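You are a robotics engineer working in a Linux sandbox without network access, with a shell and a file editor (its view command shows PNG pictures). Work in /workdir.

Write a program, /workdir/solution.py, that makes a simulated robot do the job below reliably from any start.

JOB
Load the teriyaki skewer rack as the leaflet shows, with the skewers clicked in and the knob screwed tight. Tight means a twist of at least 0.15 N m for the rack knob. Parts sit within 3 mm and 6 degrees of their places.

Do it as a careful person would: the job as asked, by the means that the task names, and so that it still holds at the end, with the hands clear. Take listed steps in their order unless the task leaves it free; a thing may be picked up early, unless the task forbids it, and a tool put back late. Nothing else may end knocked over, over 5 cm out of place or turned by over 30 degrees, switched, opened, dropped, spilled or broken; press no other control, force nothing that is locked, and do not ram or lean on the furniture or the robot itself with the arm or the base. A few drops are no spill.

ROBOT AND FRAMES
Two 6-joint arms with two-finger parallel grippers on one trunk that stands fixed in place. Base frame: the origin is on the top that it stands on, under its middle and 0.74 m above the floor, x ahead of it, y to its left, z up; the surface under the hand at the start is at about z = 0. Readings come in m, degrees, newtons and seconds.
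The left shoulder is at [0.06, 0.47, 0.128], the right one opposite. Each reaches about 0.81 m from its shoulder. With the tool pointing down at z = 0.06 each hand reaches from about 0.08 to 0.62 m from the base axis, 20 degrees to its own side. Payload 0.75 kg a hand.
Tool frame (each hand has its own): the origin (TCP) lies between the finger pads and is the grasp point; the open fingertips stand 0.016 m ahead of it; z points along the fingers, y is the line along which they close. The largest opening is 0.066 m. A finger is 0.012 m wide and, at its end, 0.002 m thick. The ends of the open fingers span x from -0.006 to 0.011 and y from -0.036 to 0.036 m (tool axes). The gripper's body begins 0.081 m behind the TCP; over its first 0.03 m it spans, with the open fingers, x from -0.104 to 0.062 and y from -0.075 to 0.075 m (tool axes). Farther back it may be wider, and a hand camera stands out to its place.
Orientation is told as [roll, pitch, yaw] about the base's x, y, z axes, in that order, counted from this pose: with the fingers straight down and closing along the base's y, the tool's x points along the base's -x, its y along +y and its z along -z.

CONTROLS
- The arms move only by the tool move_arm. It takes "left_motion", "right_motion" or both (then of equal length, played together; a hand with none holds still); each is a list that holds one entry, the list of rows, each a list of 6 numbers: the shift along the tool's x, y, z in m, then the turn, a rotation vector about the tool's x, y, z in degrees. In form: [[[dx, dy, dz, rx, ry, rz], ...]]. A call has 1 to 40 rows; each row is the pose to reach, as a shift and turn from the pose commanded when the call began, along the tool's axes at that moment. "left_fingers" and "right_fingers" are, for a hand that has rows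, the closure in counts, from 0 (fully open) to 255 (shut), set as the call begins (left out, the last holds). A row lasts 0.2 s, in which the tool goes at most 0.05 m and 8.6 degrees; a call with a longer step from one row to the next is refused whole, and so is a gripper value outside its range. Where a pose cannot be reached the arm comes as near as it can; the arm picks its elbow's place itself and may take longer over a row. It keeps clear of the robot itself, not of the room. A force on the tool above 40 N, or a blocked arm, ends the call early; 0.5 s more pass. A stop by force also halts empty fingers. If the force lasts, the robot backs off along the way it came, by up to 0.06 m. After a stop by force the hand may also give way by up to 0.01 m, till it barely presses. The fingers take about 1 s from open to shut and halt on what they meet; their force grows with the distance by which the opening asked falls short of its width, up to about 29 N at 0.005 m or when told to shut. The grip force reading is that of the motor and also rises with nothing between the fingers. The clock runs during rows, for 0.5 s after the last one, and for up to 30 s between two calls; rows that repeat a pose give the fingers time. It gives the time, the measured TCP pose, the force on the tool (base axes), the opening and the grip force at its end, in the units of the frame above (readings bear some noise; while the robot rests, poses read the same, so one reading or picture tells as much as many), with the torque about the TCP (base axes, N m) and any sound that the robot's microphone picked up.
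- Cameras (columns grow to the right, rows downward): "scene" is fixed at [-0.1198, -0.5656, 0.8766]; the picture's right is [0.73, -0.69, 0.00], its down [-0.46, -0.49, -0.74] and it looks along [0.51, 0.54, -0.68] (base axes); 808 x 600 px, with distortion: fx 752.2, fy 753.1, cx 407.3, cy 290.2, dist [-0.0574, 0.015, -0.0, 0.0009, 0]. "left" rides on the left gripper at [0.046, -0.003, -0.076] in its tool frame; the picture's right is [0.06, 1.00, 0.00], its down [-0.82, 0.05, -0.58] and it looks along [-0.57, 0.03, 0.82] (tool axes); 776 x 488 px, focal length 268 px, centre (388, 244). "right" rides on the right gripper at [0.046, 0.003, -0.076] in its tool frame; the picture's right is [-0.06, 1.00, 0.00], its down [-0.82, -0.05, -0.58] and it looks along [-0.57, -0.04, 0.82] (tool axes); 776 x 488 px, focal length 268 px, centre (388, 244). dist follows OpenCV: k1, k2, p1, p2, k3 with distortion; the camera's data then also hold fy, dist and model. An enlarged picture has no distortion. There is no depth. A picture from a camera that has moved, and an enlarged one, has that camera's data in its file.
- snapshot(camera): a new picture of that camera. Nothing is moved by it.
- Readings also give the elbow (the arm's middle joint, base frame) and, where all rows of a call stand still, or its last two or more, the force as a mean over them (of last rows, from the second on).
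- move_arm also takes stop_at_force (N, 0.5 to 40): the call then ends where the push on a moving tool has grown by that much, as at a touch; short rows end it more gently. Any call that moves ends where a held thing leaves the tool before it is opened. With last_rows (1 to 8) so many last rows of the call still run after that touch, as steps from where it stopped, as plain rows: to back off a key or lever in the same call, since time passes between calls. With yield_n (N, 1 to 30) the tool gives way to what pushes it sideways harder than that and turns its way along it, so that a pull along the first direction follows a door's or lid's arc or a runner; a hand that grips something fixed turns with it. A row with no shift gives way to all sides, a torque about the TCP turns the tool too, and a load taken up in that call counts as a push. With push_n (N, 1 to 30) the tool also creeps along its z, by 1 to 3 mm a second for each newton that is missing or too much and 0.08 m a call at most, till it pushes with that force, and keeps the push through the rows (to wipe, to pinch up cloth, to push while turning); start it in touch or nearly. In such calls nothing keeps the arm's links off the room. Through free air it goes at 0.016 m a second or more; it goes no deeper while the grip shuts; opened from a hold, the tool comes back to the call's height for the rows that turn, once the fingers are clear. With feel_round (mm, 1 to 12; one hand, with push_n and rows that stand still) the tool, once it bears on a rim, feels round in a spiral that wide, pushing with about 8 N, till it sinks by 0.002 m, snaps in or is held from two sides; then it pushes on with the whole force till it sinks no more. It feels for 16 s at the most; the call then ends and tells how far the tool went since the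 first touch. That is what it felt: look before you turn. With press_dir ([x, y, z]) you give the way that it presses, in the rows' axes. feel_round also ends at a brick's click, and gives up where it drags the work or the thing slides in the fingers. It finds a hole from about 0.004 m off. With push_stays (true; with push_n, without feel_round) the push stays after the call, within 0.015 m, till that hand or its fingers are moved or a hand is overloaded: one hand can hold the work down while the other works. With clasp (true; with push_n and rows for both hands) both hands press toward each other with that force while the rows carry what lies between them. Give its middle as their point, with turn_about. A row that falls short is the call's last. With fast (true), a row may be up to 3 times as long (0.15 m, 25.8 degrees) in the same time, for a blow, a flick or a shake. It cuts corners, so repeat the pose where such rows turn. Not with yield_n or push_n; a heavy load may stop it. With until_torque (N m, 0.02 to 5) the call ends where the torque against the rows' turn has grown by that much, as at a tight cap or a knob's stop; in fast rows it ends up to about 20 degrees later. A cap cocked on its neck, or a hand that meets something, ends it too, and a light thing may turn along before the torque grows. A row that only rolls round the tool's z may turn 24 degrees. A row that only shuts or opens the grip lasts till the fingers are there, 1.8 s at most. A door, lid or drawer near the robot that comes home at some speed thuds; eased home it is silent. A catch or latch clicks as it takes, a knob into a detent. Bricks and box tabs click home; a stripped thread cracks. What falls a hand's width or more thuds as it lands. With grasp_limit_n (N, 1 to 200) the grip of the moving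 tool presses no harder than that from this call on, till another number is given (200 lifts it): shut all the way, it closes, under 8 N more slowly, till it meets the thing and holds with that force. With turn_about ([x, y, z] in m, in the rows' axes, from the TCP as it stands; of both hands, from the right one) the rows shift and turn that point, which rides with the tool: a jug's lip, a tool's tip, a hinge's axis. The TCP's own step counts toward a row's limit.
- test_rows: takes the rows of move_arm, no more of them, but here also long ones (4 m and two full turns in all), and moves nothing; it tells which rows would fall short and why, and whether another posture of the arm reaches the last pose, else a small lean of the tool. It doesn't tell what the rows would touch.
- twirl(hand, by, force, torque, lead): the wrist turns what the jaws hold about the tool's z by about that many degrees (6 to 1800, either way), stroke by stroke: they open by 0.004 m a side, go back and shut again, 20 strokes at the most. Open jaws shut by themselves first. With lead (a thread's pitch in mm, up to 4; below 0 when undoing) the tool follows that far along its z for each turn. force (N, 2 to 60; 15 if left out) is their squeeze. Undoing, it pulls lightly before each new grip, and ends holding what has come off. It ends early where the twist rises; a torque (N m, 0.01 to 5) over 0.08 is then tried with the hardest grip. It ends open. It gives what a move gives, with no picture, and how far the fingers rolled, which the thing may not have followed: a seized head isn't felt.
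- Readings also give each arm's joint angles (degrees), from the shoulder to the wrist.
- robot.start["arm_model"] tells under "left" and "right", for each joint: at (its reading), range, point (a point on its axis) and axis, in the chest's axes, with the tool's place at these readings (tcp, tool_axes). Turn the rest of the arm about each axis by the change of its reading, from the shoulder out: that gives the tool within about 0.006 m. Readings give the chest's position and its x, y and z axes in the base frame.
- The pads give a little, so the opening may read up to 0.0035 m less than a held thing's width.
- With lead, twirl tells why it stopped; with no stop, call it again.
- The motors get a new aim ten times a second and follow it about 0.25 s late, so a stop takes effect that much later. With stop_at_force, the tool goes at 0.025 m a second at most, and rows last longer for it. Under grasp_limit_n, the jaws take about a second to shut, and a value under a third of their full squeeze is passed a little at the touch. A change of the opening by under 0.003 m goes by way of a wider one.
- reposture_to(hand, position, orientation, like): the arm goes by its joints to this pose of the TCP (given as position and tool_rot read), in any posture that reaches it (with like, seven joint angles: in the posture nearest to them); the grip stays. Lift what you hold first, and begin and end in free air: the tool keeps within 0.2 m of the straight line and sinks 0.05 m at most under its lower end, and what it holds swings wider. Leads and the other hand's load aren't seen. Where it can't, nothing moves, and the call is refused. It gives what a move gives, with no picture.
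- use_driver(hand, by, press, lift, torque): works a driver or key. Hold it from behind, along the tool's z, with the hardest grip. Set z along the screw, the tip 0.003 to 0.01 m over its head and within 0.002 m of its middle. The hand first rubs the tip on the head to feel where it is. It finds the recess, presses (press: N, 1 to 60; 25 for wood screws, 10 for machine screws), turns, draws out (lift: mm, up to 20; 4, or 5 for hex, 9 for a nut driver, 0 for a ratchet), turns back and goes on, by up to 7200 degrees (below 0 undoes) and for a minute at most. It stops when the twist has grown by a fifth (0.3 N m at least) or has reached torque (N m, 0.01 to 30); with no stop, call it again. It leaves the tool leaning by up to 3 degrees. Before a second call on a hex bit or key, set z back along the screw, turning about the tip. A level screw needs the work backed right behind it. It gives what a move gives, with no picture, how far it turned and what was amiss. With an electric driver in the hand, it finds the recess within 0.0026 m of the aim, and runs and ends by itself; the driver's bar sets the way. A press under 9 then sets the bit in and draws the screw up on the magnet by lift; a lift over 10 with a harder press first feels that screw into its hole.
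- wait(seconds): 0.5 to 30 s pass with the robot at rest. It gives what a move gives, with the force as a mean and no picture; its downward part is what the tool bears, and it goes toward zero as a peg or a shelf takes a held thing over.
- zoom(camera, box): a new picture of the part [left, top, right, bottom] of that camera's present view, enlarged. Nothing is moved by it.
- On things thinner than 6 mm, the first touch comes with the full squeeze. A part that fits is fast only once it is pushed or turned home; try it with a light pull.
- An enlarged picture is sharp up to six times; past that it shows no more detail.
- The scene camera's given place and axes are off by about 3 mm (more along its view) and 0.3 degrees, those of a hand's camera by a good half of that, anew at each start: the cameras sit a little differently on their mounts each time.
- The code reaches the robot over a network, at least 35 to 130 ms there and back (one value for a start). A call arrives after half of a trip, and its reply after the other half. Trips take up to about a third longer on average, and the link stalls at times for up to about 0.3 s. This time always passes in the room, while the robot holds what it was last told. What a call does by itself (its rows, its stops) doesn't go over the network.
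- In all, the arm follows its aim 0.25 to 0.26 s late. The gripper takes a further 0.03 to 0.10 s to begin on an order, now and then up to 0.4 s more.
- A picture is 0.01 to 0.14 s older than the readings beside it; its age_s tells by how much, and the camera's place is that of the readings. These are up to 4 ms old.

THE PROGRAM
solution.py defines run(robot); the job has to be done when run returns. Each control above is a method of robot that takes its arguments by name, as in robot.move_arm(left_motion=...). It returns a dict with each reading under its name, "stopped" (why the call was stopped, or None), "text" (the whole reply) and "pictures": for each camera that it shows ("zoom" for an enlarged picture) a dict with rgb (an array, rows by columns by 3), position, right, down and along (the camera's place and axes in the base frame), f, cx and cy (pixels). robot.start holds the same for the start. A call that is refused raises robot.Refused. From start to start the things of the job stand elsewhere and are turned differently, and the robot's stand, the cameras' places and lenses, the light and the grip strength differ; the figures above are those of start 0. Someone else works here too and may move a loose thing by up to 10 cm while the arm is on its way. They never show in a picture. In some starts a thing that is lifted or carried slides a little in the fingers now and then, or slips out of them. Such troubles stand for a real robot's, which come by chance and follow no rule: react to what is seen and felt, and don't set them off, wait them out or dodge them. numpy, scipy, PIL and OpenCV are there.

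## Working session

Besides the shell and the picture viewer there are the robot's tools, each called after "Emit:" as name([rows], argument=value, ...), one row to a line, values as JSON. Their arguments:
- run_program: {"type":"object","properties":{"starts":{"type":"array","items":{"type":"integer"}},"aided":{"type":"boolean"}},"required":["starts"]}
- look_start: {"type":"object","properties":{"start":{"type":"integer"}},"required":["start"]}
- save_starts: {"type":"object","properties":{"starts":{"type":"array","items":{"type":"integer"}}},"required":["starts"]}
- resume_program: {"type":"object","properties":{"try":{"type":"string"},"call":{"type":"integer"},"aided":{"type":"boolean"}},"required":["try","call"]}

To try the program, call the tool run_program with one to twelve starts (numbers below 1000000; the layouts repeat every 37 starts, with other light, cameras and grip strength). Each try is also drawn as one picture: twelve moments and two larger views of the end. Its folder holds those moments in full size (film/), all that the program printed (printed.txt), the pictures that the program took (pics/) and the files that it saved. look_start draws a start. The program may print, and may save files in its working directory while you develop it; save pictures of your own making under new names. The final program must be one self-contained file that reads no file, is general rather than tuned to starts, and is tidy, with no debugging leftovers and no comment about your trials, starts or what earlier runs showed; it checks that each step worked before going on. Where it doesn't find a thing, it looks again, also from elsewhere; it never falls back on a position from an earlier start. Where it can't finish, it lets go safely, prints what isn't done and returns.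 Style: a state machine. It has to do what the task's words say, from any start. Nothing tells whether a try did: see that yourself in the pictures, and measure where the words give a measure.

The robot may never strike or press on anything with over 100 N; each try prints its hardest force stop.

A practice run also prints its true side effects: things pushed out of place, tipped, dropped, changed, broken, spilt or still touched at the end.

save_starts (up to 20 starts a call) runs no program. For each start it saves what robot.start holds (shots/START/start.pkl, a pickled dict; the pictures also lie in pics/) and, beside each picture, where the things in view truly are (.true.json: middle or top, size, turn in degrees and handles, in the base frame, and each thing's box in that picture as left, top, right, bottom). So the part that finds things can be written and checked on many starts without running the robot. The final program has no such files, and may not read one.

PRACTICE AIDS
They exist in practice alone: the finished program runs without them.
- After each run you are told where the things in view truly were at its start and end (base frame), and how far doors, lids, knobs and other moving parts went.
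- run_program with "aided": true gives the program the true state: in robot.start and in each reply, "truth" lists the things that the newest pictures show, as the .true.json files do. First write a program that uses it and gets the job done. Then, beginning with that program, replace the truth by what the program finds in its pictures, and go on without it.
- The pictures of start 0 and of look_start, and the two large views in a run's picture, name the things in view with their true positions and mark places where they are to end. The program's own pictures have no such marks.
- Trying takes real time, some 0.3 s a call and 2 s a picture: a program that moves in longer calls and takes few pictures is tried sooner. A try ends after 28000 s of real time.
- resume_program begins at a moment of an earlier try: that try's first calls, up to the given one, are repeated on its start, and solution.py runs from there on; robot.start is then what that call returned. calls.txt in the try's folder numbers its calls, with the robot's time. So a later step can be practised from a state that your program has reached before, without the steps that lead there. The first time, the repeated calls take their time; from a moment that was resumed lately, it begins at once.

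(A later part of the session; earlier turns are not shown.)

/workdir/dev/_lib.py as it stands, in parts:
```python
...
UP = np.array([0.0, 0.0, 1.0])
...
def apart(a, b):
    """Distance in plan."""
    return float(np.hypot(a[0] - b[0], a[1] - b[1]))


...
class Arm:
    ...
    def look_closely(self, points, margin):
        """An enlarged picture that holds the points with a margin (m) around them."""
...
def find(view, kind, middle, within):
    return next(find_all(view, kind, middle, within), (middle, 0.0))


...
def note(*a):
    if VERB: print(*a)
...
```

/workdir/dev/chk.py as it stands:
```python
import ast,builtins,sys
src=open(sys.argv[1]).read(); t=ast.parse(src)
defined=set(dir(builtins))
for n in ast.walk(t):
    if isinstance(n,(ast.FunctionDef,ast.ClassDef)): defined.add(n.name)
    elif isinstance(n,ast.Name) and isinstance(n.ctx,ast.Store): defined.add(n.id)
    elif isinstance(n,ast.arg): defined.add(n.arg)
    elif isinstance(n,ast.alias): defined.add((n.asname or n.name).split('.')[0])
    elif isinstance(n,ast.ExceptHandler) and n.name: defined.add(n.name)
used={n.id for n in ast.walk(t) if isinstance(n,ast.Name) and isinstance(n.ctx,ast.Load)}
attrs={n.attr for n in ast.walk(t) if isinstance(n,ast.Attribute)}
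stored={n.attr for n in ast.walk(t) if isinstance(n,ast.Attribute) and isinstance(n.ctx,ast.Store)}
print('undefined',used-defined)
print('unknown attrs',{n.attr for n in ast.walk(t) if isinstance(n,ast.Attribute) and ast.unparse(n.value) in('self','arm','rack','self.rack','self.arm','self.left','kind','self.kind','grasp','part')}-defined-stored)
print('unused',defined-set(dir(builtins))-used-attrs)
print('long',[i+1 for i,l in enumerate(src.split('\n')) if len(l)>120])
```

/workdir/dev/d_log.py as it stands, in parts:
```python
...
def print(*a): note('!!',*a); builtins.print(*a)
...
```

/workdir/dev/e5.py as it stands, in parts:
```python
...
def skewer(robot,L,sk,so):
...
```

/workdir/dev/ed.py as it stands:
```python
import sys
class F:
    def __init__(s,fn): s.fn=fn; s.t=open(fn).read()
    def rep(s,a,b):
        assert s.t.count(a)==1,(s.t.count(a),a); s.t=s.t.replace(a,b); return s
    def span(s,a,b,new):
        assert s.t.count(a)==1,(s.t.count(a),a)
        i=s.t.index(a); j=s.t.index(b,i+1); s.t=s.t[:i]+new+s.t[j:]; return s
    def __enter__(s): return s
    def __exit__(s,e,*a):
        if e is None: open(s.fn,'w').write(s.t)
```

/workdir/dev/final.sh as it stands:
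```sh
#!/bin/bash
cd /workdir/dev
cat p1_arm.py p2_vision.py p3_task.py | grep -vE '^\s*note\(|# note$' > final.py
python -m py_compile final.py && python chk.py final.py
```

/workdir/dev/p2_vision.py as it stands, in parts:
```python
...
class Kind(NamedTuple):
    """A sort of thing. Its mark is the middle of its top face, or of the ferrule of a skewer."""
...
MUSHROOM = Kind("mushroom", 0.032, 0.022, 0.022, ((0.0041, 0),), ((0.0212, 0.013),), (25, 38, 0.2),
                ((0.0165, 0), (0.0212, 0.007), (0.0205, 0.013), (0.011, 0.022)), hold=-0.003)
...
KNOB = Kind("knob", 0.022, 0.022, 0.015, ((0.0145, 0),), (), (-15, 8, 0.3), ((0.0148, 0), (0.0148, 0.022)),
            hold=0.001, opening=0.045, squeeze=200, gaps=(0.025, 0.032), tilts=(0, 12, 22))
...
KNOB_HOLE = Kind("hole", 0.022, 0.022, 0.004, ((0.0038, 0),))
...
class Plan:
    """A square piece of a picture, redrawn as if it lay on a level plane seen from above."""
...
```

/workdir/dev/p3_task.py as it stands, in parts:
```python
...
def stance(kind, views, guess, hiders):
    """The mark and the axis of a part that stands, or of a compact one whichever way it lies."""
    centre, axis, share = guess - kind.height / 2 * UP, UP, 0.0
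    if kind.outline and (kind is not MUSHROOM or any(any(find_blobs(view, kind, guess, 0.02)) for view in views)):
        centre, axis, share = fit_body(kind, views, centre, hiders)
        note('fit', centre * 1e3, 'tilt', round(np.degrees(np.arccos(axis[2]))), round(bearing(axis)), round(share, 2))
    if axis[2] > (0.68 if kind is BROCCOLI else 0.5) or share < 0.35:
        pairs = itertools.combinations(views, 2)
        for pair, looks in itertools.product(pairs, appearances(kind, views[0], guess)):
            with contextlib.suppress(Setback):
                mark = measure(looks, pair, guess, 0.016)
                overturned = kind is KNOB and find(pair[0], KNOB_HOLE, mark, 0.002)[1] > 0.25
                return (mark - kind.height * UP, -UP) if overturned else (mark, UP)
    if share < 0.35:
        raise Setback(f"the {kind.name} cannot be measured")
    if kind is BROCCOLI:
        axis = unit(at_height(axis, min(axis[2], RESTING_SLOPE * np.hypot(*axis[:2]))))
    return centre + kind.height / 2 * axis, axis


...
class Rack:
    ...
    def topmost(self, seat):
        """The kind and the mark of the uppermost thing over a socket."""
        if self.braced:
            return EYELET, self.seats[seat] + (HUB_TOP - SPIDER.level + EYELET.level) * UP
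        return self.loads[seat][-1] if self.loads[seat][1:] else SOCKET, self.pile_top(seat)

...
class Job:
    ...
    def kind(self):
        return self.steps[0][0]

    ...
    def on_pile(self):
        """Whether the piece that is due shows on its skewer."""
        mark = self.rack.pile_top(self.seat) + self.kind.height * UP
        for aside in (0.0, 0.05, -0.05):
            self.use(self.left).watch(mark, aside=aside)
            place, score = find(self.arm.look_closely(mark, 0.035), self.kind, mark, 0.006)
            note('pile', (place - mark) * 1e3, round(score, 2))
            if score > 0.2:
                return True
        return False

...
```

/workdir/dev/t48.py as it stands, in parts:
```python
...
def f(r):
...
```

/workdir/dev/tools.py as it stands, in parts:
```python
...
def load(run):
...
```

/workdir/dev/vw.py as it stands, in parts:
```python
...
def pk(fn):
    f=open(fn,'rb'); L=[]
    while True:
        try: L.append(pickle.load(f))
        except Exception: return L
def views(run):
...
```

```bash
cd /workdir/dev; cat p2_vision.py; cat t48.py; cat vw.py
```

```text
# ------------------------------------------------------------------- parts

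class Kind(NamedTuple):
    """A sort of thing. Its mark is the middle of its top face, or of the ferrule of a skewer."""
    name: str
    level: float            # of the mark over the table, where it is laid out
    height: float           # of the mark over the thing's own foot
    radius: float
    rings: tuple            # circular edges as (radius, depth under the mark)
    surround: tuple = ()    # more of them, which show only before it is picked up
    hues: tuple = None      # range of hue in degrees, and least saturation
    outline: tuple = ()     # (radius, height) from the foot to the top
    hold: float = 0.0       # height of the TCP over the mark in the grip
    opening: float = 0.058
    squeeze: float = 16.0
    gaps: tuple = (0.026, 0.05)
    tilts: tuple = (15, 23, 30)


SKEWER = Kind("skewer", 0.025, 0.018, 0.003, ((0.0058, 0),), ((0.0068, 0.002),), (22, 60, 0.15),
              hold=0.124, opening=0.022, squeeze=200, gaps=(0.0015, 0.006), tilts=(15, 21, 26))
CHICKEN = Kind("chicken", 0.032, 0.024, 0.021, ((0.0041, 0.0005), (0.0055, -0.0015)), (), (2, 24, 0.15),
               ((0.015, 0), (0.0185, 0.005), (0.0185, 0.019), (0.015, 0.024)), hold=-0.003)
MUSHROOM = Kind("mushroom", 0.032, 0.022, 0.022, ((0.0041, 0),), ((0.0212, 0.013),), (25, 38, 0.2),
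                ((0.0165, 0), (0.0212, 0.007), (0.0205, 0.013), (0.011, 0.022)), hold=-0.003)
PINEAPPLE = Kind("pineapple", 0.026, 0.016, 0.021, ((0.0039, 0.0017),), ((0.0058, 0),), (42, 68, 0.12),
                 ((0.019, 0), (0.019, 0.016)), hold=0.0035)
BROCCOLI = Kind("broccoli", 0.045, 0.035, 0.021, ((0.004, 0),), (), (86, 135, 0.16),
                ((0.01, 0), (0.0195, 0.019), (0.017, 0.028), (0.008, 0.036)), hold=-0.005)
SPIDER = Kind("spider", 0.016, 0.016, 0.012, ((0.004, 0), (0.012, 0)),
              hold=0.0095, opening=0.04, squeeze=200, gaps=(0.019, 0.027), tilts=(0, 12, 22))
KNOB = Kind("knob", 0.022, 0.022, 0.015, ((0.0145, 0),), (), (-15, 8, 0.3), ((0.0148, 0), (0.0148, 0.022)),
            hold=0.001, opening=0.045, squeeze=200, gaps=(0.025, 0.032), tilts=(0, 12, 22))
FOODS = (CHICKEN, MUSHROOM, PINEAPPLE, BROCCOLI)
PARTS = (SKEWER, *FOODS, SPIDER, KNOB)

TRAY = Kind("rack", 0.03, 0.03, 0.1, ((0.1, 0.004), (0.0952, 0.004), (0.088, 0.02)))
SOCKET = Kind("socket", 0.03, 0.02, 0.014, ((0.008, 0), (0.0133, 0)))
FERRULE = SKEWER._replace(surround=(), hues=None)
BARE_FERRULE = FERRULE._replace(surround=((0.006, SKEWER.height),))
KNOB_HOLE = Kind("hole", 0.022, 0.022, 0.004, ((0.0038, 0),))
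STUD = Kind("stud", 0.189, 0.029, 0.003, ((0.0021, 0),))
EYELET = Kind("eyelet", 0.007, 0.007, 0.01, ((0.0039, 0), (0.0093, 0)))
STALK_HUES = (56, 82, 0.12)
RESTING_SLOPE = 0.62    # of the axis of a broccoli that rests on its crown and its stalk, at the most
EASEL_LEAN = 0.577
SEAT_CIRCLE = 0.058
SEAT_BEARINGS = np.array([-60.0, 180.0, 60.0])
ROD_RADIUS = 0.0023
ROD_LENGTH = 0.151
STUD_TOP = 0.159
HUB_TOP = 0.1465


class Sighting(NamedTuple):
    kind: Kind
    mark: np.ndarray
    yaw: float = 0.0
    fallen: bool = False


# ------------------------------------------------------------------ vision

class Plan:
    """A square piece of a picture, redrawn as if it lay on a level plane seen from above."""

    def __init__(self, view, middle, half, grain):
        self.middle, self.grain = np.asarray(middle, float), grain
        self.reach = int(half / grain)
        steps = np.arange(-self.reach, self.reach + 1) * grain
        self.x, self.y = np.meshgrid(steps, steps)
        pixels = view.project(self.middle + np.dstack([self.x, self.y, 0 * self.x])).astype(np.float32)
        self.seen = view.holds(pixels)
        smooth = cv2.GaussianBlur(view.rgb.astype(np.float32), (0, 0), 0.35 * grain / grain_at(view, self.middle))
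        self.rgb = cv2.remap(smooth, pixels, None, cv2.INTER_LINEAR, borderMode=cv2.BORDER_REPLICATE)

    def peaks(self, score, within, least=-1.0):
        """The local best places of a score map within a distance of the middle, the best first."""
        tops = (score == cv2.dilate(score, np.ones((5, 5)))) & (np.hypot(self.x, self.y) <= within) & self.seen
        cells = np.argwhere(tops & (score > least))
        for row, column in cells[np.argsort(-score[tuple(cells.T)])]:
            shifts = [(a - c) / min(2 * (a + c - 2 * b), -1e-9)
                      for a, b, c in (score[row, column - 1:column + 2], score[row - 1:row + 2, column])]
            offset = (np.array([column, row]) + shifts - self.reach) * self.grain
            yield self.middle + np.r_[offset, 0], float(score[row, column])


def grain_at(view, point):
    return np.linalg.norm(point - view.eye) / view.focal


def slopes(image, blur):
    smooth = cv2.GaussianBlur(image, (0, 0), blur)
    return cv2.Sobel(smooth, -1, 1, 0, scale=1 / 8), cv2.Sobel(smooth, -1, 0, 1, scale=1 / 8)


def edge_field(rgb, blur=1.2, faint=2.0):
    """Edge directions as doubled angles, so that it is all one which side is the brighter."""
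    gx, gy = slopes(24 * np.sqrt(rgb + 10), blur)
    xx, yy, xy = (gx * gx).sum(axis=-1), (gy * gy).sum(axis=-1), (gx * gy).sum(axis=-1)
    level = cv2.dilate(xx + yy, np.ones((5, 5))) + faint ** 2
    return (xx - yy) / level, 2 * xy / level


def band(inner, outer, grain):
    """Weights of a soft-edged annulus that sum to one, and the bearing of each of its cells."""
    reach = int(outer / grain) + 3
    x, y = np.meshgrid(*[np.arange(-reach, reach + 1)] * 2)
    distance = np.hypot(x, y)
    weight = np.exp(-0.5 * ((distance - np.clip(distance, inner / grain, outer / grain)) / 0.8) ** 2)
    return weight / weight.sum(), np.arctan2(y, x)


def ring_score(plan, radius):
    """How well a circular edge is met round each point, up to about 0.8."""
    weight, angle = band(radius, radius, plan.grain)
    first, second = edge_field(plan.rgb)
    return cv2.filter2D(first, -1, weight * np.cos(2 * angle)) + cv2.filter2D(second, -1, weight * np.sin(2 * angle))


def mean_round(image, inner, outer, grain):
    return cv2.filter2D(np.float32(image), -1, band(inner, outer, grain)[0])


def crown_score(plan, cast, ring):
    """High inside a green crown, and highest on the bore's smooth disc among the florets."""
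    red, green, blue = cv2.split(cv2.GaussianBlur(plan.rgb, (0, 0), 0.0008 / plan.grain) / cast)
    crown = (green > 0.97 * red) & (green > 1.25 * blue) & (red < 140)
    rough = np.hypot(*slopes(np.log(plan.rgb[..., 1] + 8), 0.8)).clip(0, 0.25)
    around, inside = mean_round(rough, 0.005, 0.008, plan.grain), mean_round(rough, 0, 0.0032, plan.grain)
    disc = (0.35 * (around - inside) / (around + 0.01) + 0.6 * ring).clip(0)
    return (0.33 * mean_round(crown, 0.005, 0.015, plan.grain)
            + disc * np.clip(3 * mean_round(crown, 0.005, 0.008, plan.grain) - 1, 0, 1))


def within_hues(rgb, hues, slack=1.0):
    """One where a colour is within the hues, falling to nought outside them and toward grey."""
    hue, saturation, _ = cv2.split(cv2.cvtColor(np.float32(rgb), cv2.COLOR_RGB2HSV))
    low, high, least = hues
    beyond = np.maximum(np.abs(wrap(hue - (low + high) / 2)) - (high - low) / 2, 0)
    return np.exp(-(beyond / (3 * slack)) ** 2) * np.clip(slack * saturation / least - 1, 0, 1)


def colour_score(plan, hues, radius, cast):
    """How well the colour round each point suits, with little weight on glare and on what is overexposed."""
    peak = plan.rgb.max(axis=-1)
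    vivid = np.ptp(plan.rgb, axis=-1) ** 2 / (peak + 10) ** 3 * np.clip((250 - peak) / 15, 0.002, 1)
    colour = mean_round(1000 * plan.rgb / cast * vivid[..., None], 0, radius, plan.grain)
    return within_hues(colour, hues, slack=2.0)


def find_all(view, kind, middle, within, least=-1.0):
    """Marks of a kind on the level of the middle, as (place, score), the best first."""
    rings = kind.rings + kind.surround
    span = max([radius for radius, _ in rings] + [0.012])
    grain = max(0.8 * grain_at(view, middle), span / 110, within / 320, 0.0002)
    plans = {depth: Plan(view, middle - depth * UP, within + span + 6 * grain, grain)
             for depth in {0} | {depth for _, depth in rings}}
    score = np.mean([ring_score(plans[depth], radius) for radius, depth in rings], axis=0)
    if kind.name == BROCCOLI.name:
        score = crown_score(plans[0], view.cast, score)
    if kind.hues:
        score = score * colour_score(plans[0], kind.hues, max(span - 0.003, 0.012), view.cast)
    return plans[0].peaks(score, within, least)


def find(view, kind, middle, within):
    return next(find_all(view, kind, middle, within), (middle, 0.0))


def strip_along(view, line, reach, grain):
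    """The picture along a line, a row for each point; which of its cells are seen; and the direction across."""
    across = unit(np.cross(line[-1] - line[0], view.eye - line[0]))
    pixels = view.project(line[:, None] + np.outer(np.arange(-reach, reach + 1) * grain, across)).astype(np.float32)
    strip = cv2.remap(view.rgb, pixels, None, cv2.INTER_LINEAR, borderMode=cv2.BORDER_REPLICATE)
    return np.float32(strip), view.holds(pixels), across


def find_rod(view, foot, top, within):
    """Fits the two outlines of a rod; within bounds the sideways shift of its foot and its top."""
    grain = max(0.0002, 0.7 * grain_at(view, (foot + top) / 2))
    reach = int((max(within) + ROD_RADIUS) / grain) + 5
    parts = np.linspace(0, 1, 80)
    strip, seen, across = strip_along(view, foot + np.outer(parts, top - foot), reach, grain)
    edges = np.maximum(edge_field(strip, 1.0, 1.5)[0], 0) * seen
    sides = [ndimage.shift(edges, (0, side * ROD_RADIUS / grain), order=1) for side in (-1, 1)]
    both = (np.minimum(*sides) + sides[0] + sides[1]) / 3
    low, high = np.meshgrid(*[np.arange(-limit, limit + 1e-9, grain / 2) for limit in within])
    columns = reach + (low[..., None] + (high - low)[..., None] * parts) / grain
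    rows = np.broadcast_to(np.arange(len(parts)), columns.shape)
    score = ndimage.map_coordinates(both, [rows, columns], order=1).mean(axis=-1)
    best = np.unravel_index(score.argmax(), score.shape)
    return foot + low[best] * across, top + high[best] * across, float(score[best])


def find_flat_skewer(view, middle, within, yaws):
    """The mark of a skewer that lies flat, the bearing of its tip, and the score."""
    plan = Plan(view, middle, within + ROD_LENGTH, 0.001)
    shades, best = np.float32(np.sqrt(plan.rgb + 10)), (middle, 0.0, 0.0)

    def stripe(image, inner, outer):
        """High where a stripe along the rows stands out from a ground that is alike on both its sides."""
        a, b, c, d = (np.roll(image, rows, axis=0) for rows in (-outer, -inner, inner, outer))
        one, other, ground = (cv2.transform(cv2.absdiff(*pair), np.ones((1, 3))) for pair in ((a, b), (c, d), (a, d)))
        return (np.minimum(one, other) - ground) / (np.minimum(one, other) + ground + 1.5)

    for yaw in yaws:
        level = cv2.getRotationMatrix2D((plan.reach, plan.reach), float(yaw), 1)
        image = cv2.warpAffine(shades, level, plan.x.shape)
        rod = cv2.dilate(stripe(image, 0, 5), np.ones((3, 1))).clip(0)
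        rod = cv2.blur(rod * cv2.warpAffine(np.float32(plan.seen), level, rod.shape), (71, 1))
        rod = np.sqrt((np.roll(rod, -37, axis=1) * np.roll(rod, -107, axis=1)).clip(0))
        ferrule = stripe(image, 4, 8).clip(0)
        ferrule = np.roll(2 * cv2.blur(ferrule, (17, 1)) - 2 * cv2.blur(ferrule, (35, 1)), 9, axis=1)
        may_stand = np.abs(plan.y - (view.eye - middle) @ toward(yaw + 90)) < 0.012
        score = rod * np.sqrt(ferrule.clip(0)) * ~may_stand * (np.hypot(plan.x, plan.y) < within)
        cell = np.unravel_index(score.argmax(), score.shape)
        if score[cell] > best[2]:
            best = (middle + plan.x[cell] * toward(yaw) + plan.y[cell] * toward(yaw + 90), yaw, float(score[cell]))
    return best


def find_ferrule(views, line):
    """The score and the mark of a skewer that points along a line whose points lie a millimetre apart."""
    strips = np.sqrt([strip_along(view, line, 10, 0.0005)[0] + 10 for view in views])
    shine = np.abs(np.diff(strips, axis=2)).sum(axis=(2, 3)).max(axis=0).clip(0, 16) / 16
    steps = np.median(np.abs(np.gradient(strips, axis=1)).sum(axis=3), axis=2).mean(axis=0).clip(0, 3)
    scores = [shine[at - 18:at + 145].sum() + 10 * min(steps[at], steps[at - 20:at - 17].max())
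              for at in range(20, len(line) - 145)]
    return max(scores), line[20 + np.argmax(scores)]


def find_eyelets(view, hub, yaw):
    """Where a level spider's eyelets are due, where they show, and their scores."""
    due = hub + SEAT_CIRCLE * toward(yaw + SEAT_BEARINGS) - (SPIDER.level - EYELET.level) * UP
    places, scores = zip(*(find(view, EYELET, place, 0.006) for place in due))
    return due, np.array(places), np.array(scores)


def find_spokes(view, hub):
    """The yaw of a spider, from its three eyelets, and the score of the middling one."""
    best = (0.0, 0.0)
    for yaw in range(0, 120, 8):
        _, places, scores = find_eyelets(view, hub, yaw)
        turns = wrap(bearing((places - hub).T) - yaw - SEAT_BEARINGS)
        best = max(best, (np.median(scores), yaw + np.average(turns, weights=scores ** 4 + 1e-9)))
    return best[1], best[0]


def fit_spider(view, hub, yaw):
    """The hub's true place along its line of sight, and the spider's turn out of the level pose of that yaw."""
    due, places, scores = find_eyelets(view, hub, yaw)
    shape, seen = np.r_[[hub], due] - hub, view.project(np.r_[[hub], places])
    weights = 2.0 * np.r_[0.5, scores > 0.2][:, None]

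    def misses(change):
        pixels = view.project(hub + change[:3] + shape @ turn(change[3:]).T)
        return np.r_[(weights * (pixels - seen)).ravel(), change[:3] / 0.004, change[3:] / 0.05]

    change = least_squares(misses, np.zeros(6), x_scale=0.01).x
    return hub + change[:3], turn(change[3:])


def colour_layers(kind, rgb):
    """Where the colours of a kind's lowest bands show, if they differ, and last where that of the rest shows."""
    rest = within_hues(rgb, kind.hues)
    if kind is MUSHROOM:
        pale = np.minimum(rgb.min(axis=-1) / 40 - 2, 10 * rgb.min(axis=-1) / (rgb.max(axis=-1) + 1) - 6).clip(0, 1)
        return [np.float32(pale), np.float32(within_hues(rgb, (20, 52, 0.15)) * (1 - pale))]
    return [within_hues(rgb, STALK_HUES) * (1 - rest)] * 2 + [rest] if kind is BROCCOLI else [rest]


def find_blobs(view, kind, middle, within):
    """Patches of a kind's colour and size. Wood looks like a mushroom, so that only its underside counts."""
    plan = Plan(view, middle, within + 0.04, 0.002)
    layers = colour_layers(kind, plan.rgb / view.cast)
    if kind is MUSHROOM:
        inner, outer = (layers[0] * plan.seen, 0.006, 0.012), (1 - cv2.dilate(layers[1], None), 0.018, 0.02)
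    else:
        inner, outer = (np.max(layers, axis=0) * plan.seen, 0, 0.013), (np.max(layers, axis=0), 0.023, 0.031)
    score = mean_round(*inner, plan.grain) - mean_round(*outer, plan.grain)
    return plan.peaks(cv2.GaussianBlur(score, (0, 0), 1.0), within, 0.68 if kind is MUSHROOM else 0.5)


def skin(kind):
    """Patches of a part's surface round its centre: places, normals times areas, and bands of the outline."""
    outline = np.array([(0, 0), *kind.outline, (0, kind.outline[-1][1])])
    patches = []
    for number, (start, span) in enumerate(zip(outline, np.diff(outline, axis=0))):
        count = int(np.linalg.norm(span) / 0.005) + 1
        for row, angle in itertools.product(range(count), range(0, 360, 20)):
            radius, height = start + (row + 0.5) / count * span
            out = toward(angle + 10 * row)
            patches.append((radius * out + (height - kind.height / 2) * UP,
                            (span[1] * out - span[0] * UP) / count * radius * np.radians(20), number))
    return map(np.array, zip(*patches))


def fit_body(kind, views, guess, hiders):
    """The centre and axis with which a part's shape best covers its colours, and the share covered."""
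    places, normals, bands = skin(kind)
    maps = []
    for view in views:
        blur, clear = 0.0008 / grain_at(view, guess), np.ones(view.rgb.shape[:2])
        for ball in hiders:
            cv2.circle(clear, view.project(ball[:3]).astype(int), int(ball[3] / grain_at(view, ball[:3])), 0, -1)
        layers = colour_layers(kind, cv2.GaussianBlur(view.rgb / view.cast, (0, 0), blur))
        maps.append(np.array([clear * cv2.GaussianBlur(2 * layer - 1, (0, 0), 1.5 * blur) for layer in layers]))

    def cover(poses):
        across = unit(np.cross(poses[:, 3:], [0.6, 0.8, 1e-3]))
        frames = np.stack([across, np.cross(poses[:, 3:], across), poses[:, 3:]], axis=1)
        points, facing, covered, whole = poses[:, None, :3] + places @ frames, normals @ frames, 0, 0
        for view, layers in zip(views, maps):
            rays = (view.eye - points) / np.linalg.norm(view.eye - guess)
            areas = (facing * rays).sum(axis=-1).clip(0) / np.linalg.norm(rays, axis=-1) ** 3
            x, y = np.moveaxis(np.clip(view.project(points) + 0.5, 0, view.size - 1).astype(int), -1, 0)
            covered += (areas * layers[np.minimum(bands, len(layers) - 1), y, x]).sum(axis=1)
            whole += areas.sum(axis=1)
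        return covered / len(views), covered / whole

    chance, poses = np.random.default_rng(0), np.tile(np.r_[guess, UP], (30, 1))
    for spread in 0.85 ** np.arange(22):
        steps = spread * chance.normal(size=(210, 6)) * [0.008, 0.008, 0.008, 1.2, 1.2, 1.2]
        poses = np.r_[poses, np.repeat(poses, 7, axis=0) + steps]
        poses[:, 2], poses[:, 3:] = poses[:, 2].clip(0.004, 0.05), unit(poses[:, 3:])
        covered, share = cover(poses)
        unlikely = (poses[:, 5] + 0.7).clip(0) if kind is MUSHROOM else -3e-5 * poses[:, 5]
        best = np.argsort(((poses[:, :3] - guess) ** 2).sum(axis=1) / 8 + unlikely - covered)[:30]
        poses = poses[best]
    return poses[0, :3], poses[0, 3:], share[best[0]]


def rod_over(view, ferrule):
    """How well a rod shows that stands upright on a ferrule."""
    return find_rod(view, ferrule + 0.01 * UP, ferrule + 0.1 * UP, (0.003, 0.012))[2]


def spot_stray_skewers(view, middle, within):
    """Skewers that stand outside their block, and one that lies flat."""
    ferrules = [(ring + rod_over(view, place), ring, place) for level in (SKEWER.height, SKEWER.height + 0.009)
                for place, ring in itertools.islice(find_all(view, FERRULE, at_height(middle, level), within, 0.25), 8)]
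    mark, yaw, score = find_flat_skewer(view, middle, within, np.arange(0, 360, 2))
    return [Sighting(SKEWER, place) for both, ring, place in sorted(ferrules, key=lambda ferrule: -ferrule[0])
            if both > max(0.66, ring + 0.33)] + [Sighting(SKEWER, mark, yaw, fallen=True)] * (score > 0.22)


def spot_parts(view, middle, within):
    """The loose parts in a view, the clearest first."""
    candidates = []
    for kind in PARTS:
        for place, score in itertools.islice(find_all(view, kind, at_height(middle, kind.level), within, 0.28), 8):
            yaw, support = find_spokes(view, place) if kind is SPIDER else (0.0, 1.0)
            if kind is SKEWER:
                support = 2 * rod_over(view, place) - 0.25
            if support > 0.28:
                candidates.append((min(score, support), Sighting(kind, place, yaw)))
        if kind.outline:
            candidates += [(score - 1, Sighting(kind, place + kind.height / 2 * UP, fallen=True))
                           for place, score in find_blobs(view, kind, at_height(middle, 0.022), within)]
    parts = []
    for _, part in sorted(candidates, key=lambda candidate: -candidate[0]):
        if all(apart(part.mark, other.mark) > 0.025 for other in parts):
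            parts.append(part)
    return parts


def colour_cast(views):
    """The tint that the light and the camera give to grey things."""
    pixels = np.concatenate([view.rgb[:160:4, ::4].reshape(-1, 3) for view in views]).astype(float)
    peak = pixels.max(axis=1)
    grey = pixels[(pixels.min(axis=1) > 0.72 * peak) & (peak > 50) & (peak < 235)]
    return np.median(grey / grey.mean(axis=1, keepdims=True), axis=0) if len(grey) else np.ones(3)
from vw import *
from multiprocessing import Pool
def f(r):
    o=[];name=os.path.basename(r)
    try:
        T={n:d.get('truth') for n,nm,kw,d,dt in pk(r+'/log.pkl')};V=views(name)
    except Exception: return o
    for v in V:
        if getattr(v,'by','') in('approach','look_round') and getattr(v,'kind','')=='mushroom' and T.get(v.n) and v.file:
            g=np.reshape(v.args[0],(-1,3))[0]
            c=[t for t in T[v.n] if t['name'].startswith('mush') and apart(t['centre'],g)<.02]
            if not c: continue
            t=c[0];tilt=t.get('tilt') or 0
            if 10<tilt<165: continue
            m,s=find(v,MUSHROOM._replace(hues=None),at_height(g,t['centre'][2]+.011),.016)
            if s<.25: continue
            plan=Plan(v,m,.022,.0005);d=np.hypot(plan.x,plan.y);rgb=plan.rgb/v.cast
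            pale=colour_layers(MUSHROOM,rgb)[0];sat=1-rgb.min(-1)/(rgb.max(-1)+1)
            I,O=(d>.007)&(d<.012),(d>.017)&(d<.019)
            mid=(plan.reach,)*2
            o.append((tilt>90,name[:3]+'/'+name[9:],v.n,pale[I].mean(),np.median(sat[I]),np.median(sat[I])/np.median(sat[O]),find(v,KNOB_HOLE._replace(rings=((.006,0),(.0152,0))),m,.003)[1],any(find_blobs(v,MUSHROOM,g,.02))))
    return o
R=sum(Pool(2).map(f,sorted(glob.glob('/workdir/runs/03*')+glob.glob('/workdir/runs/02*'))),[])
for i,n in enumerate(('pale','sat','ratio','rings','blob')):
    for b in(0,1):
        x=np.sort([float(r[3+i]) for r in R if r[0]==b]);print(n,b,len(x),x[:4],np.median(x).round(2),x[-4:])
import pickle, glob, os, sys
from mont import mont
_src=''.join(open('/workdir/dev/'+f).read() for f in ('p1_arm.py','p2_vision.py','p3_task.py') if os.path.exists('/workdir/dev/'+f))
open('/workdir/dev/_lib.py','w').write(_src+'\ndef note(*a):\n    if VERB: print(*a)\nVERB=[]\n')
from _lib import *
np.set_printoptions(precision=2,suppress=True,linewidth=170)
class LV(View):
    def __init__(s): pass
    @property
    def rgb(s):
        if '_rgb' not in s.__dict__: s._rgb=np.ascontiguousarray(cv2.imread(s.file)[:,:,::-1])
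        return s._rgb
def pk(fn):
    f=open(fn,'rb'); L=[]
    while True:
        try: L.append(pickle.load(f))
        except Exception: return L
def views(run):
    run='/workdir/runs/'+run
    files=sorted(glob.glob(run+'/pics/*.png'),key=lambda s:int(os.path.basename(s).split('_')[0]))
    files=[x for x in files if not os.path.basename(x).startswith('000_')]
    ns=[n for n,name,kw,d,dt in pk(run+'/log.pkl') if name in('zoom','snapshot')]
    if len(files)!=len(ns): print('warning',len(files),len(ns))
    fm=dict(zip(ns,files[max(0,len(files)-len(ns)):]));V=[]
    for d in pk(run+'/views.pkl'):
        v=LV();v.__dict__.update(d);v.file=fm.get(d['n']);V.append(v)
    return V
def fake(v):
    a=Arm.__new__(Arm);a.shoulder=np.array([.06,.47 if v.side=='left' else -.47,.128]);a.nominal_mount=v.nominal;return a
def replace(v,e):
    a=fake(v);v.place(a.true_pose(v.joints,e),a.mount(e))
def plan(v,c,half,z,px):
    g=np.arange(-half,half,px);X,Y=np.meshgrid(c[0]+g,c[1]-g)
    return cv2.remap(v.rgb,v.project(np.dstack([X,Y,0*X+z])).astype(np.float32),None,cv2.INTER_CUBIC)[:,:,::-1].copy()
def bgr(v): return v.rgb[:,:,::-1].copy()
def dots(im,px,col=(0,255,0),r=1):
    for p in np.reshape(px,(-1,2)):
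        if np.abs(p).max()<1e4: cv2.circle(im,tuple(int(x) for x in np.round(p*16)),int(r*16),col,-1 if r<3 else 1,cv2.LINE_AA,4)
import re,json
def tour_views(run):
    V=views(run)[:21];fn=f'/workdir/runs/{run}/err.pkl'
    if not os.path.exists(fn):
        E={}
        for side in('left','right'):
            W=[v for v in V if v.side==side];a=fake(W[0]);a.errors=np.zeros(15);a.read=lambda r:0;a.reply=0
            calibrate(a,W,[v.joints for v in W]);E[side]=a.errors
        pickle.dump(E,open(fn,'wb'))
    E=pickle.load(open(fn,'rb'))
    for v in V: replace(v,E[v.side])
    return V
def truth(run):
    s=int(run.split('start')[1])%37;T={}
    for f in glob.glob(f'/workdir/shots/{s}/pics/*.true.json'):
        d=json.load(open(f))
        for t in (d if isinstance(d,list) else d['things']):
            if 'centre' in t: T[tuple(np.round(t['centre'],3))]=t['name']
    return [(n,np.array(p)) for p,n in T.items()]
TOURS=[os.path.basename(r) for r in sorted(glob.glob('/workdir/runs/005_*')+glob.glob('/workdir/runs/016_*'))]
def casts(V):
    for side in('left','right'):
        W=[v for v in V if v.side==side]
        if not W: continue
        c=colour_cast([v for v in W if v.focal<270][:9] or W[:9])
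        for v in W: v.cast=c
    return V
```

```bash
cd /workdir/dev; cat > /tmp/ed1.py <<'EOF'
import sys; sys.path.insert(0,'/workdir/dev')
from ed import F
with F('p3_task.py') as f:
    f.rep('''        """Whether the piece that is due shows on its skewer."""''','''        """Whether the piece that is due shows on its skewer, and more clearly than what belongs under it."""''')
    f.rep('''            place, score = find(self.arm.look_closely(mark, 0.035), self.kind, mark, 0.006)
            note('pile', (place - mark) * 1e3, round(score, 2))
            if score > 0.2:
''','''            view = self.arm.look_closely(mark, 0.035)
            score, beneath = find(view, self.kind, mark, 0.006)[1], find(view, *self.rack.topmost(self.seat), 0.004)[1]
            note('pile', round(score, 2), round(beneath, 2))
            if score > max(0.24, beneath + 0.05):
''')
EOF
python /tmp/ed1.py; sed -i 's/^for i,n in enumerate/pickle.dump(R,open("t48.pkl","wb"))\nfor i,n in enumerate/' t48.py; time python t48.py 2>&1 | tail -12; cat t46.py | head -30
```

```text
warning 15 14
warning 17 16
pale 0 573 [0. 0. 0. 0.] 0.01 [0.93 0.95 0.98 0.98]
pale 1 86 [0.63 0.65 0.69 0.7 ] 1.0 [1. 1. 1. 1.]
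sat 0 573 [0.16 0.16 0.17 0.2 ] 0.49 [0.56 0.57 0.57 0.57]
sat 1 86 [0.14 0.14 0.14 0.15] 0.19 [0.23 0.23 0.23 0.24]
ratio 0 573 [0.3  0.33 0.4  0.41] 0.92 [2.54 2.63 3.57 3.74]
ratio 1 86 [0.2  0.21 0.22 0.25] 0.31 [0.34 0.35 0.35 0.36]
rings 0 573 [0.13 0.15 0.15 0.15] 0.23 [0.31 0.32 0.33 0.34]
rings 1 86 [0.24 0.29 0.3  0.3 ] 0.44 [0.5 0.5 0.5 0.5]
blob 0 573 [0. 0. 0. 0.] 0.0 [0. 0. 0. 0.]
blob 1 86 [0. 0. 0. 0.] 1.0 [1. 1. 1. 1.]
from vw import *
from multiprocessing import Pool
R=pickle.load(open('t45.pkl','rb'))
K={k.name:k for k in FOODS}
def f(r):
    name=os.path.basename(r);V={v.n:v for v in views(name)};o=[]
    for x in R:
        if x[2]==name[:3]+'/'+name[9:]:
            v=V[abs(x[3])];k=K[x[0]];m=v.args[0]+(x[3]<0)*k.height*UP
            prev={'chicken':SOCKET if m[2]<.07 else MUSHROOM,'mushroom':CHICKEN,'pineapple':CHICKEN,'broccoli':PINEAPPLE}[k.name]
            o.append((x[0],x[1],x[2],x[3],round(x[5],2),round(find(v,prev,m-k.height*UP,.004)[1],2),prev.name))
    return o
Q=sum(Pool(2).map(f,sorted(glob.glob('/workdir/runs/03[2-6]*'))),[])
for k in sorted({(x[0],x[6]) for x in Q}):
    P=np.sort([x[4]-x[5] for x in Q if (x[0],x[6])==k and x[1]]);N=np.sort([x[4]-x[5] for x in Q if (x[0],x[6])==k and not x[1]])
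    print(k,P[:5],np.median(P).round(2),'neg',len(N),N[-9:])
print([x for x in Q if not x[1] and x[4]>.18])
real	0m57.693s
user	1m37.292s
sys	0m10.393s
```

```bash
cd /workdir/dev; python - <<'EOF'
import pickle,numpy as np
np.set_printoptions(precision=2,suppress=True)
R=pickle.load(open('t48.pkl','rb'))
for b in (0,1):
    x=sorted([(round(float(r[6]*r[3]),2),round(float(r[6]-r[5]),2),r[1],r[2],r[7]) for r in R if r[0]==b])
    print(b, x[-8:] if not b else x[:8])
    x=sorted([round(float(r[6]-r[5]),2) for r in R if r[0]==b]); print(x[-8:] if not b else x[:8])
print([ (r[1],r[2],np.array(r[3:7],float)) for r in R if r[0] and not r[7]])
EOF
```

```text
0 [(0.24, -0.23, '032/121', 459, False), (0.25, -0.63, '032/121', 921, False), (0.25, -0.13, '033/189', 594, False), (0.25, -0.13, '036/16', 452, False), (0.27, -0.13, '032/121', 731, False), (0.27, -0.05, '032/121', 733, False), (0.28, -0.0, '032/121', 461, False), (0.3, -0.1, '032/121', 565, False)]
[-0.19, -0.18, -0.13, -0.13, -0.13, -0.1, -0.05, -0.0]
1 [(0.15, -0.05, '032/7', 597, False), (0.2, -0.0, '032/7', 535, False), (0.23, -0.03, '032/41', 1125, False), (0.23, 0.04, '032/41', 1030, False), (0.24, -0.01, '032/41', 1153, False), (0.24, 0.03, '032/7', 703, False), (0.25, -0.02, '032/41', 799, False), (0.25, 0.04, '032/41', 1060, False)]
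[-0.05, -0.03, -0.02, -0.01, -0.0, 0.02, 0.03, 0.04]
[('032/41', 766, array([0.77, 0.16, 0.25, 0.38])), ('032/41', 770, array([0.7 , 0.21, 0.35, 0.37])), ('032/41', 795, array([0.89, 0.16, 0.25, 0.41])), ('032/41', 799, array([0.73, 0.2 , 0.35, 0.34])), ('032/41', 829, array([0.75, 0.16, 0.25, 0.37])), ('032/41', 968, array([0.75, 0.16, 0.26, 0.37])), ('032/41', 1001, array([0.78, 0.16, 0.25, 0.4 ])), ('032/41', 1007, array([0.89, 0.23, 0.33, 0.42])), ('032/41', 1030, array([0.79, 0.16, 0.26, 0.3 ])), ('032/41', 1060, array([0.87, 0.16, 0.25, 0.29])), ('032/41', 1125, array([0.76, 0.19, 0.33, 0.3 ])), ('032/41', 1153, array([0.74, 0.19, 0.33, 0.32])), ('032/41', 1206, array([1.  , 0.19, 0.29, 0.44])), ('032/41', 1208, array([1.  , 0.21, 0.31, 0.41])), ('032/7', 535, array([0.65, 0.15, 0.32, 0.31])), ('032/7', 541, array([0.7 , 0.23, 0.32, 0.42])), ('032/7', 597, array([0.63, 0.15, 0.29, 0.24])), ('032/7', 603, array([0.88, 0.23, 0.32, 0.41])), ('032/7', 675, array([0.8 , 0.19, 0.32, 0.42])), ('032/7', 703, array([0.69, 0.19, 0.31, 0.35])), ('032/85', 934, array([0.81, 0.16, 0.36, 0.44])), ('032/85', 961, array([0.87, 0.16, 0.33, 0.42])), ('032/85', 990, array([0.84, 0.16, 0.34, 0.43])), ('032/85', 1025, array([0.84, 0.16, 0.33, 0.42])), ('032/85', 1053, array([0.82, 0.16, 0.34, 0.42])), ('032/85', 1084, array([0.86, 0.16, 0.34, 0.44])), ('032/85', 1112, array([0.92, 0.16, 0.33, 0.42]))]
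```

```bash
cd /workdir/dev; cat > /tmp/ed2.py <<'EOF'
import sys; sys.path.insert(0,'/workdir/dev')
from ed import F
with F('p2_vision.py') as f:
    f.rep('''STUD = Kind(''','''GILLS = Kind("gills", 0.032, 0.022, 0.016, ((0.006, 0), (0.0152, 0)))
STUD = Kind(''')
    f.rep('''def rod_over(view, ferrule):''','''def shows_underside(kind, views, mark):
    """Whether a knob shows its hole, or a mushroom its gills, which are much paler than its rim."""
    if kind is not MUSHROOM:
        return kind is KNOB and find(views[0], KNOB_HOLE, mark, 0.002)[1] > 0.25
    evidence = []
    for view in views:
        plan = Plan(view, mark, kind.radius, 0.0005)
        saturation = cv2.cvtColor(np.float32(plan.rgb / view.cast), cv2.COLOR_RGB2HSV)[..., 1]
        inside, rim = (np.median(saturation[np.abs(np.hypot(plan.x, plan.y) - radius) < half])
                       for radius, half in ((0.0095, 0.0025), (0.018, 0.001)))
        evidence.append(find(view, GILLS, mark, 0.003)[1] - inside / max(rim, 0.01))
    return np.mean(evidence) > -0.03


def rod_over(view, ferrule):''')
with F('p3_task.py') as f:
    f.rep('''                overturned = kind is KNOB and find(pair[0], KNOB_HOLE, mark, 0.002)[1] > 0.25
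                return (mark - kind.height * UP, -UP) if overturned else (mark, UP)
''','''                return (mark - kind.height * UP, -UP) if shows_underside(kind, pair, mark) else (mark, UP)
''')
EOF
python /tmp/ed2.py
cat > t49.py <<'EOF'
from vw import *
from multiprocessing import Pool
def f(r):
    o=[];name=os.path.basename(r)
    try:
        T={n:d.get('truth') for n,nm,kw,d,dt in pk(r+'/log.pkl')};V=views(name)
    except Exception: return o
    G=[]
    for v in V:
        if getattr(v,'by','') in('approach','look_round') and getattr(v,'kind','')=='mushroom' and T.get(v.n) and v.file:
            g=np.reshape(v.args[0],(-1,3))[0]
            if G and np.allclose(G[-1][0],g) and v.n-G[-1][1][-1].n<8: G[-1][1].append(v)
            else: G.append((g,[v]))
    for g,W in G:
        c=[t for v in W for t in T[v.n] if t['name'].startswith('mush') and apart(t['centre'],g)<.02]
        if not c or len(W)<2: continue
        tilt=c[0].get('tilt') or 0
        try: m,a=stance(MUSHROOM,W,g,[]);res=round(float(np.degrees(np.arccos(a[2]))))
        except Setback: res=None
        o.append((name[:3]+'/'+name[9:],W[0].n,round(tilt),res))
    return o
R=sum(Pool(2).map(f,sorted(glob.glob('/workdir/runs/03*')+glob.glob('/workdir/runs/02*'))),[])
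print(len(R),sum(r[2]>90 for r in R))
print([r for r in R if r[3] is None or (r[2]>90)!=(r[3]>90)])
EOF
time python t49.py | tail -4
```

```text
warning 29 28
warning 15 14
290 25
[('032/83', 596, 0, None)]
real	2m27.429s
user	4m19.479s
sys	0m26.454s
```

```bash
cd /workdir/dev; ./final.sh && cp final.py ../solution.py; wc -l ../solution.py; grep -n "note\|truth\|open(" ../solution.py | head
```

```text
undefined set()
unknown attrs {'_replace'}
unused {'run', '__init__', '_'}
long []
1839 ../solution.py
```

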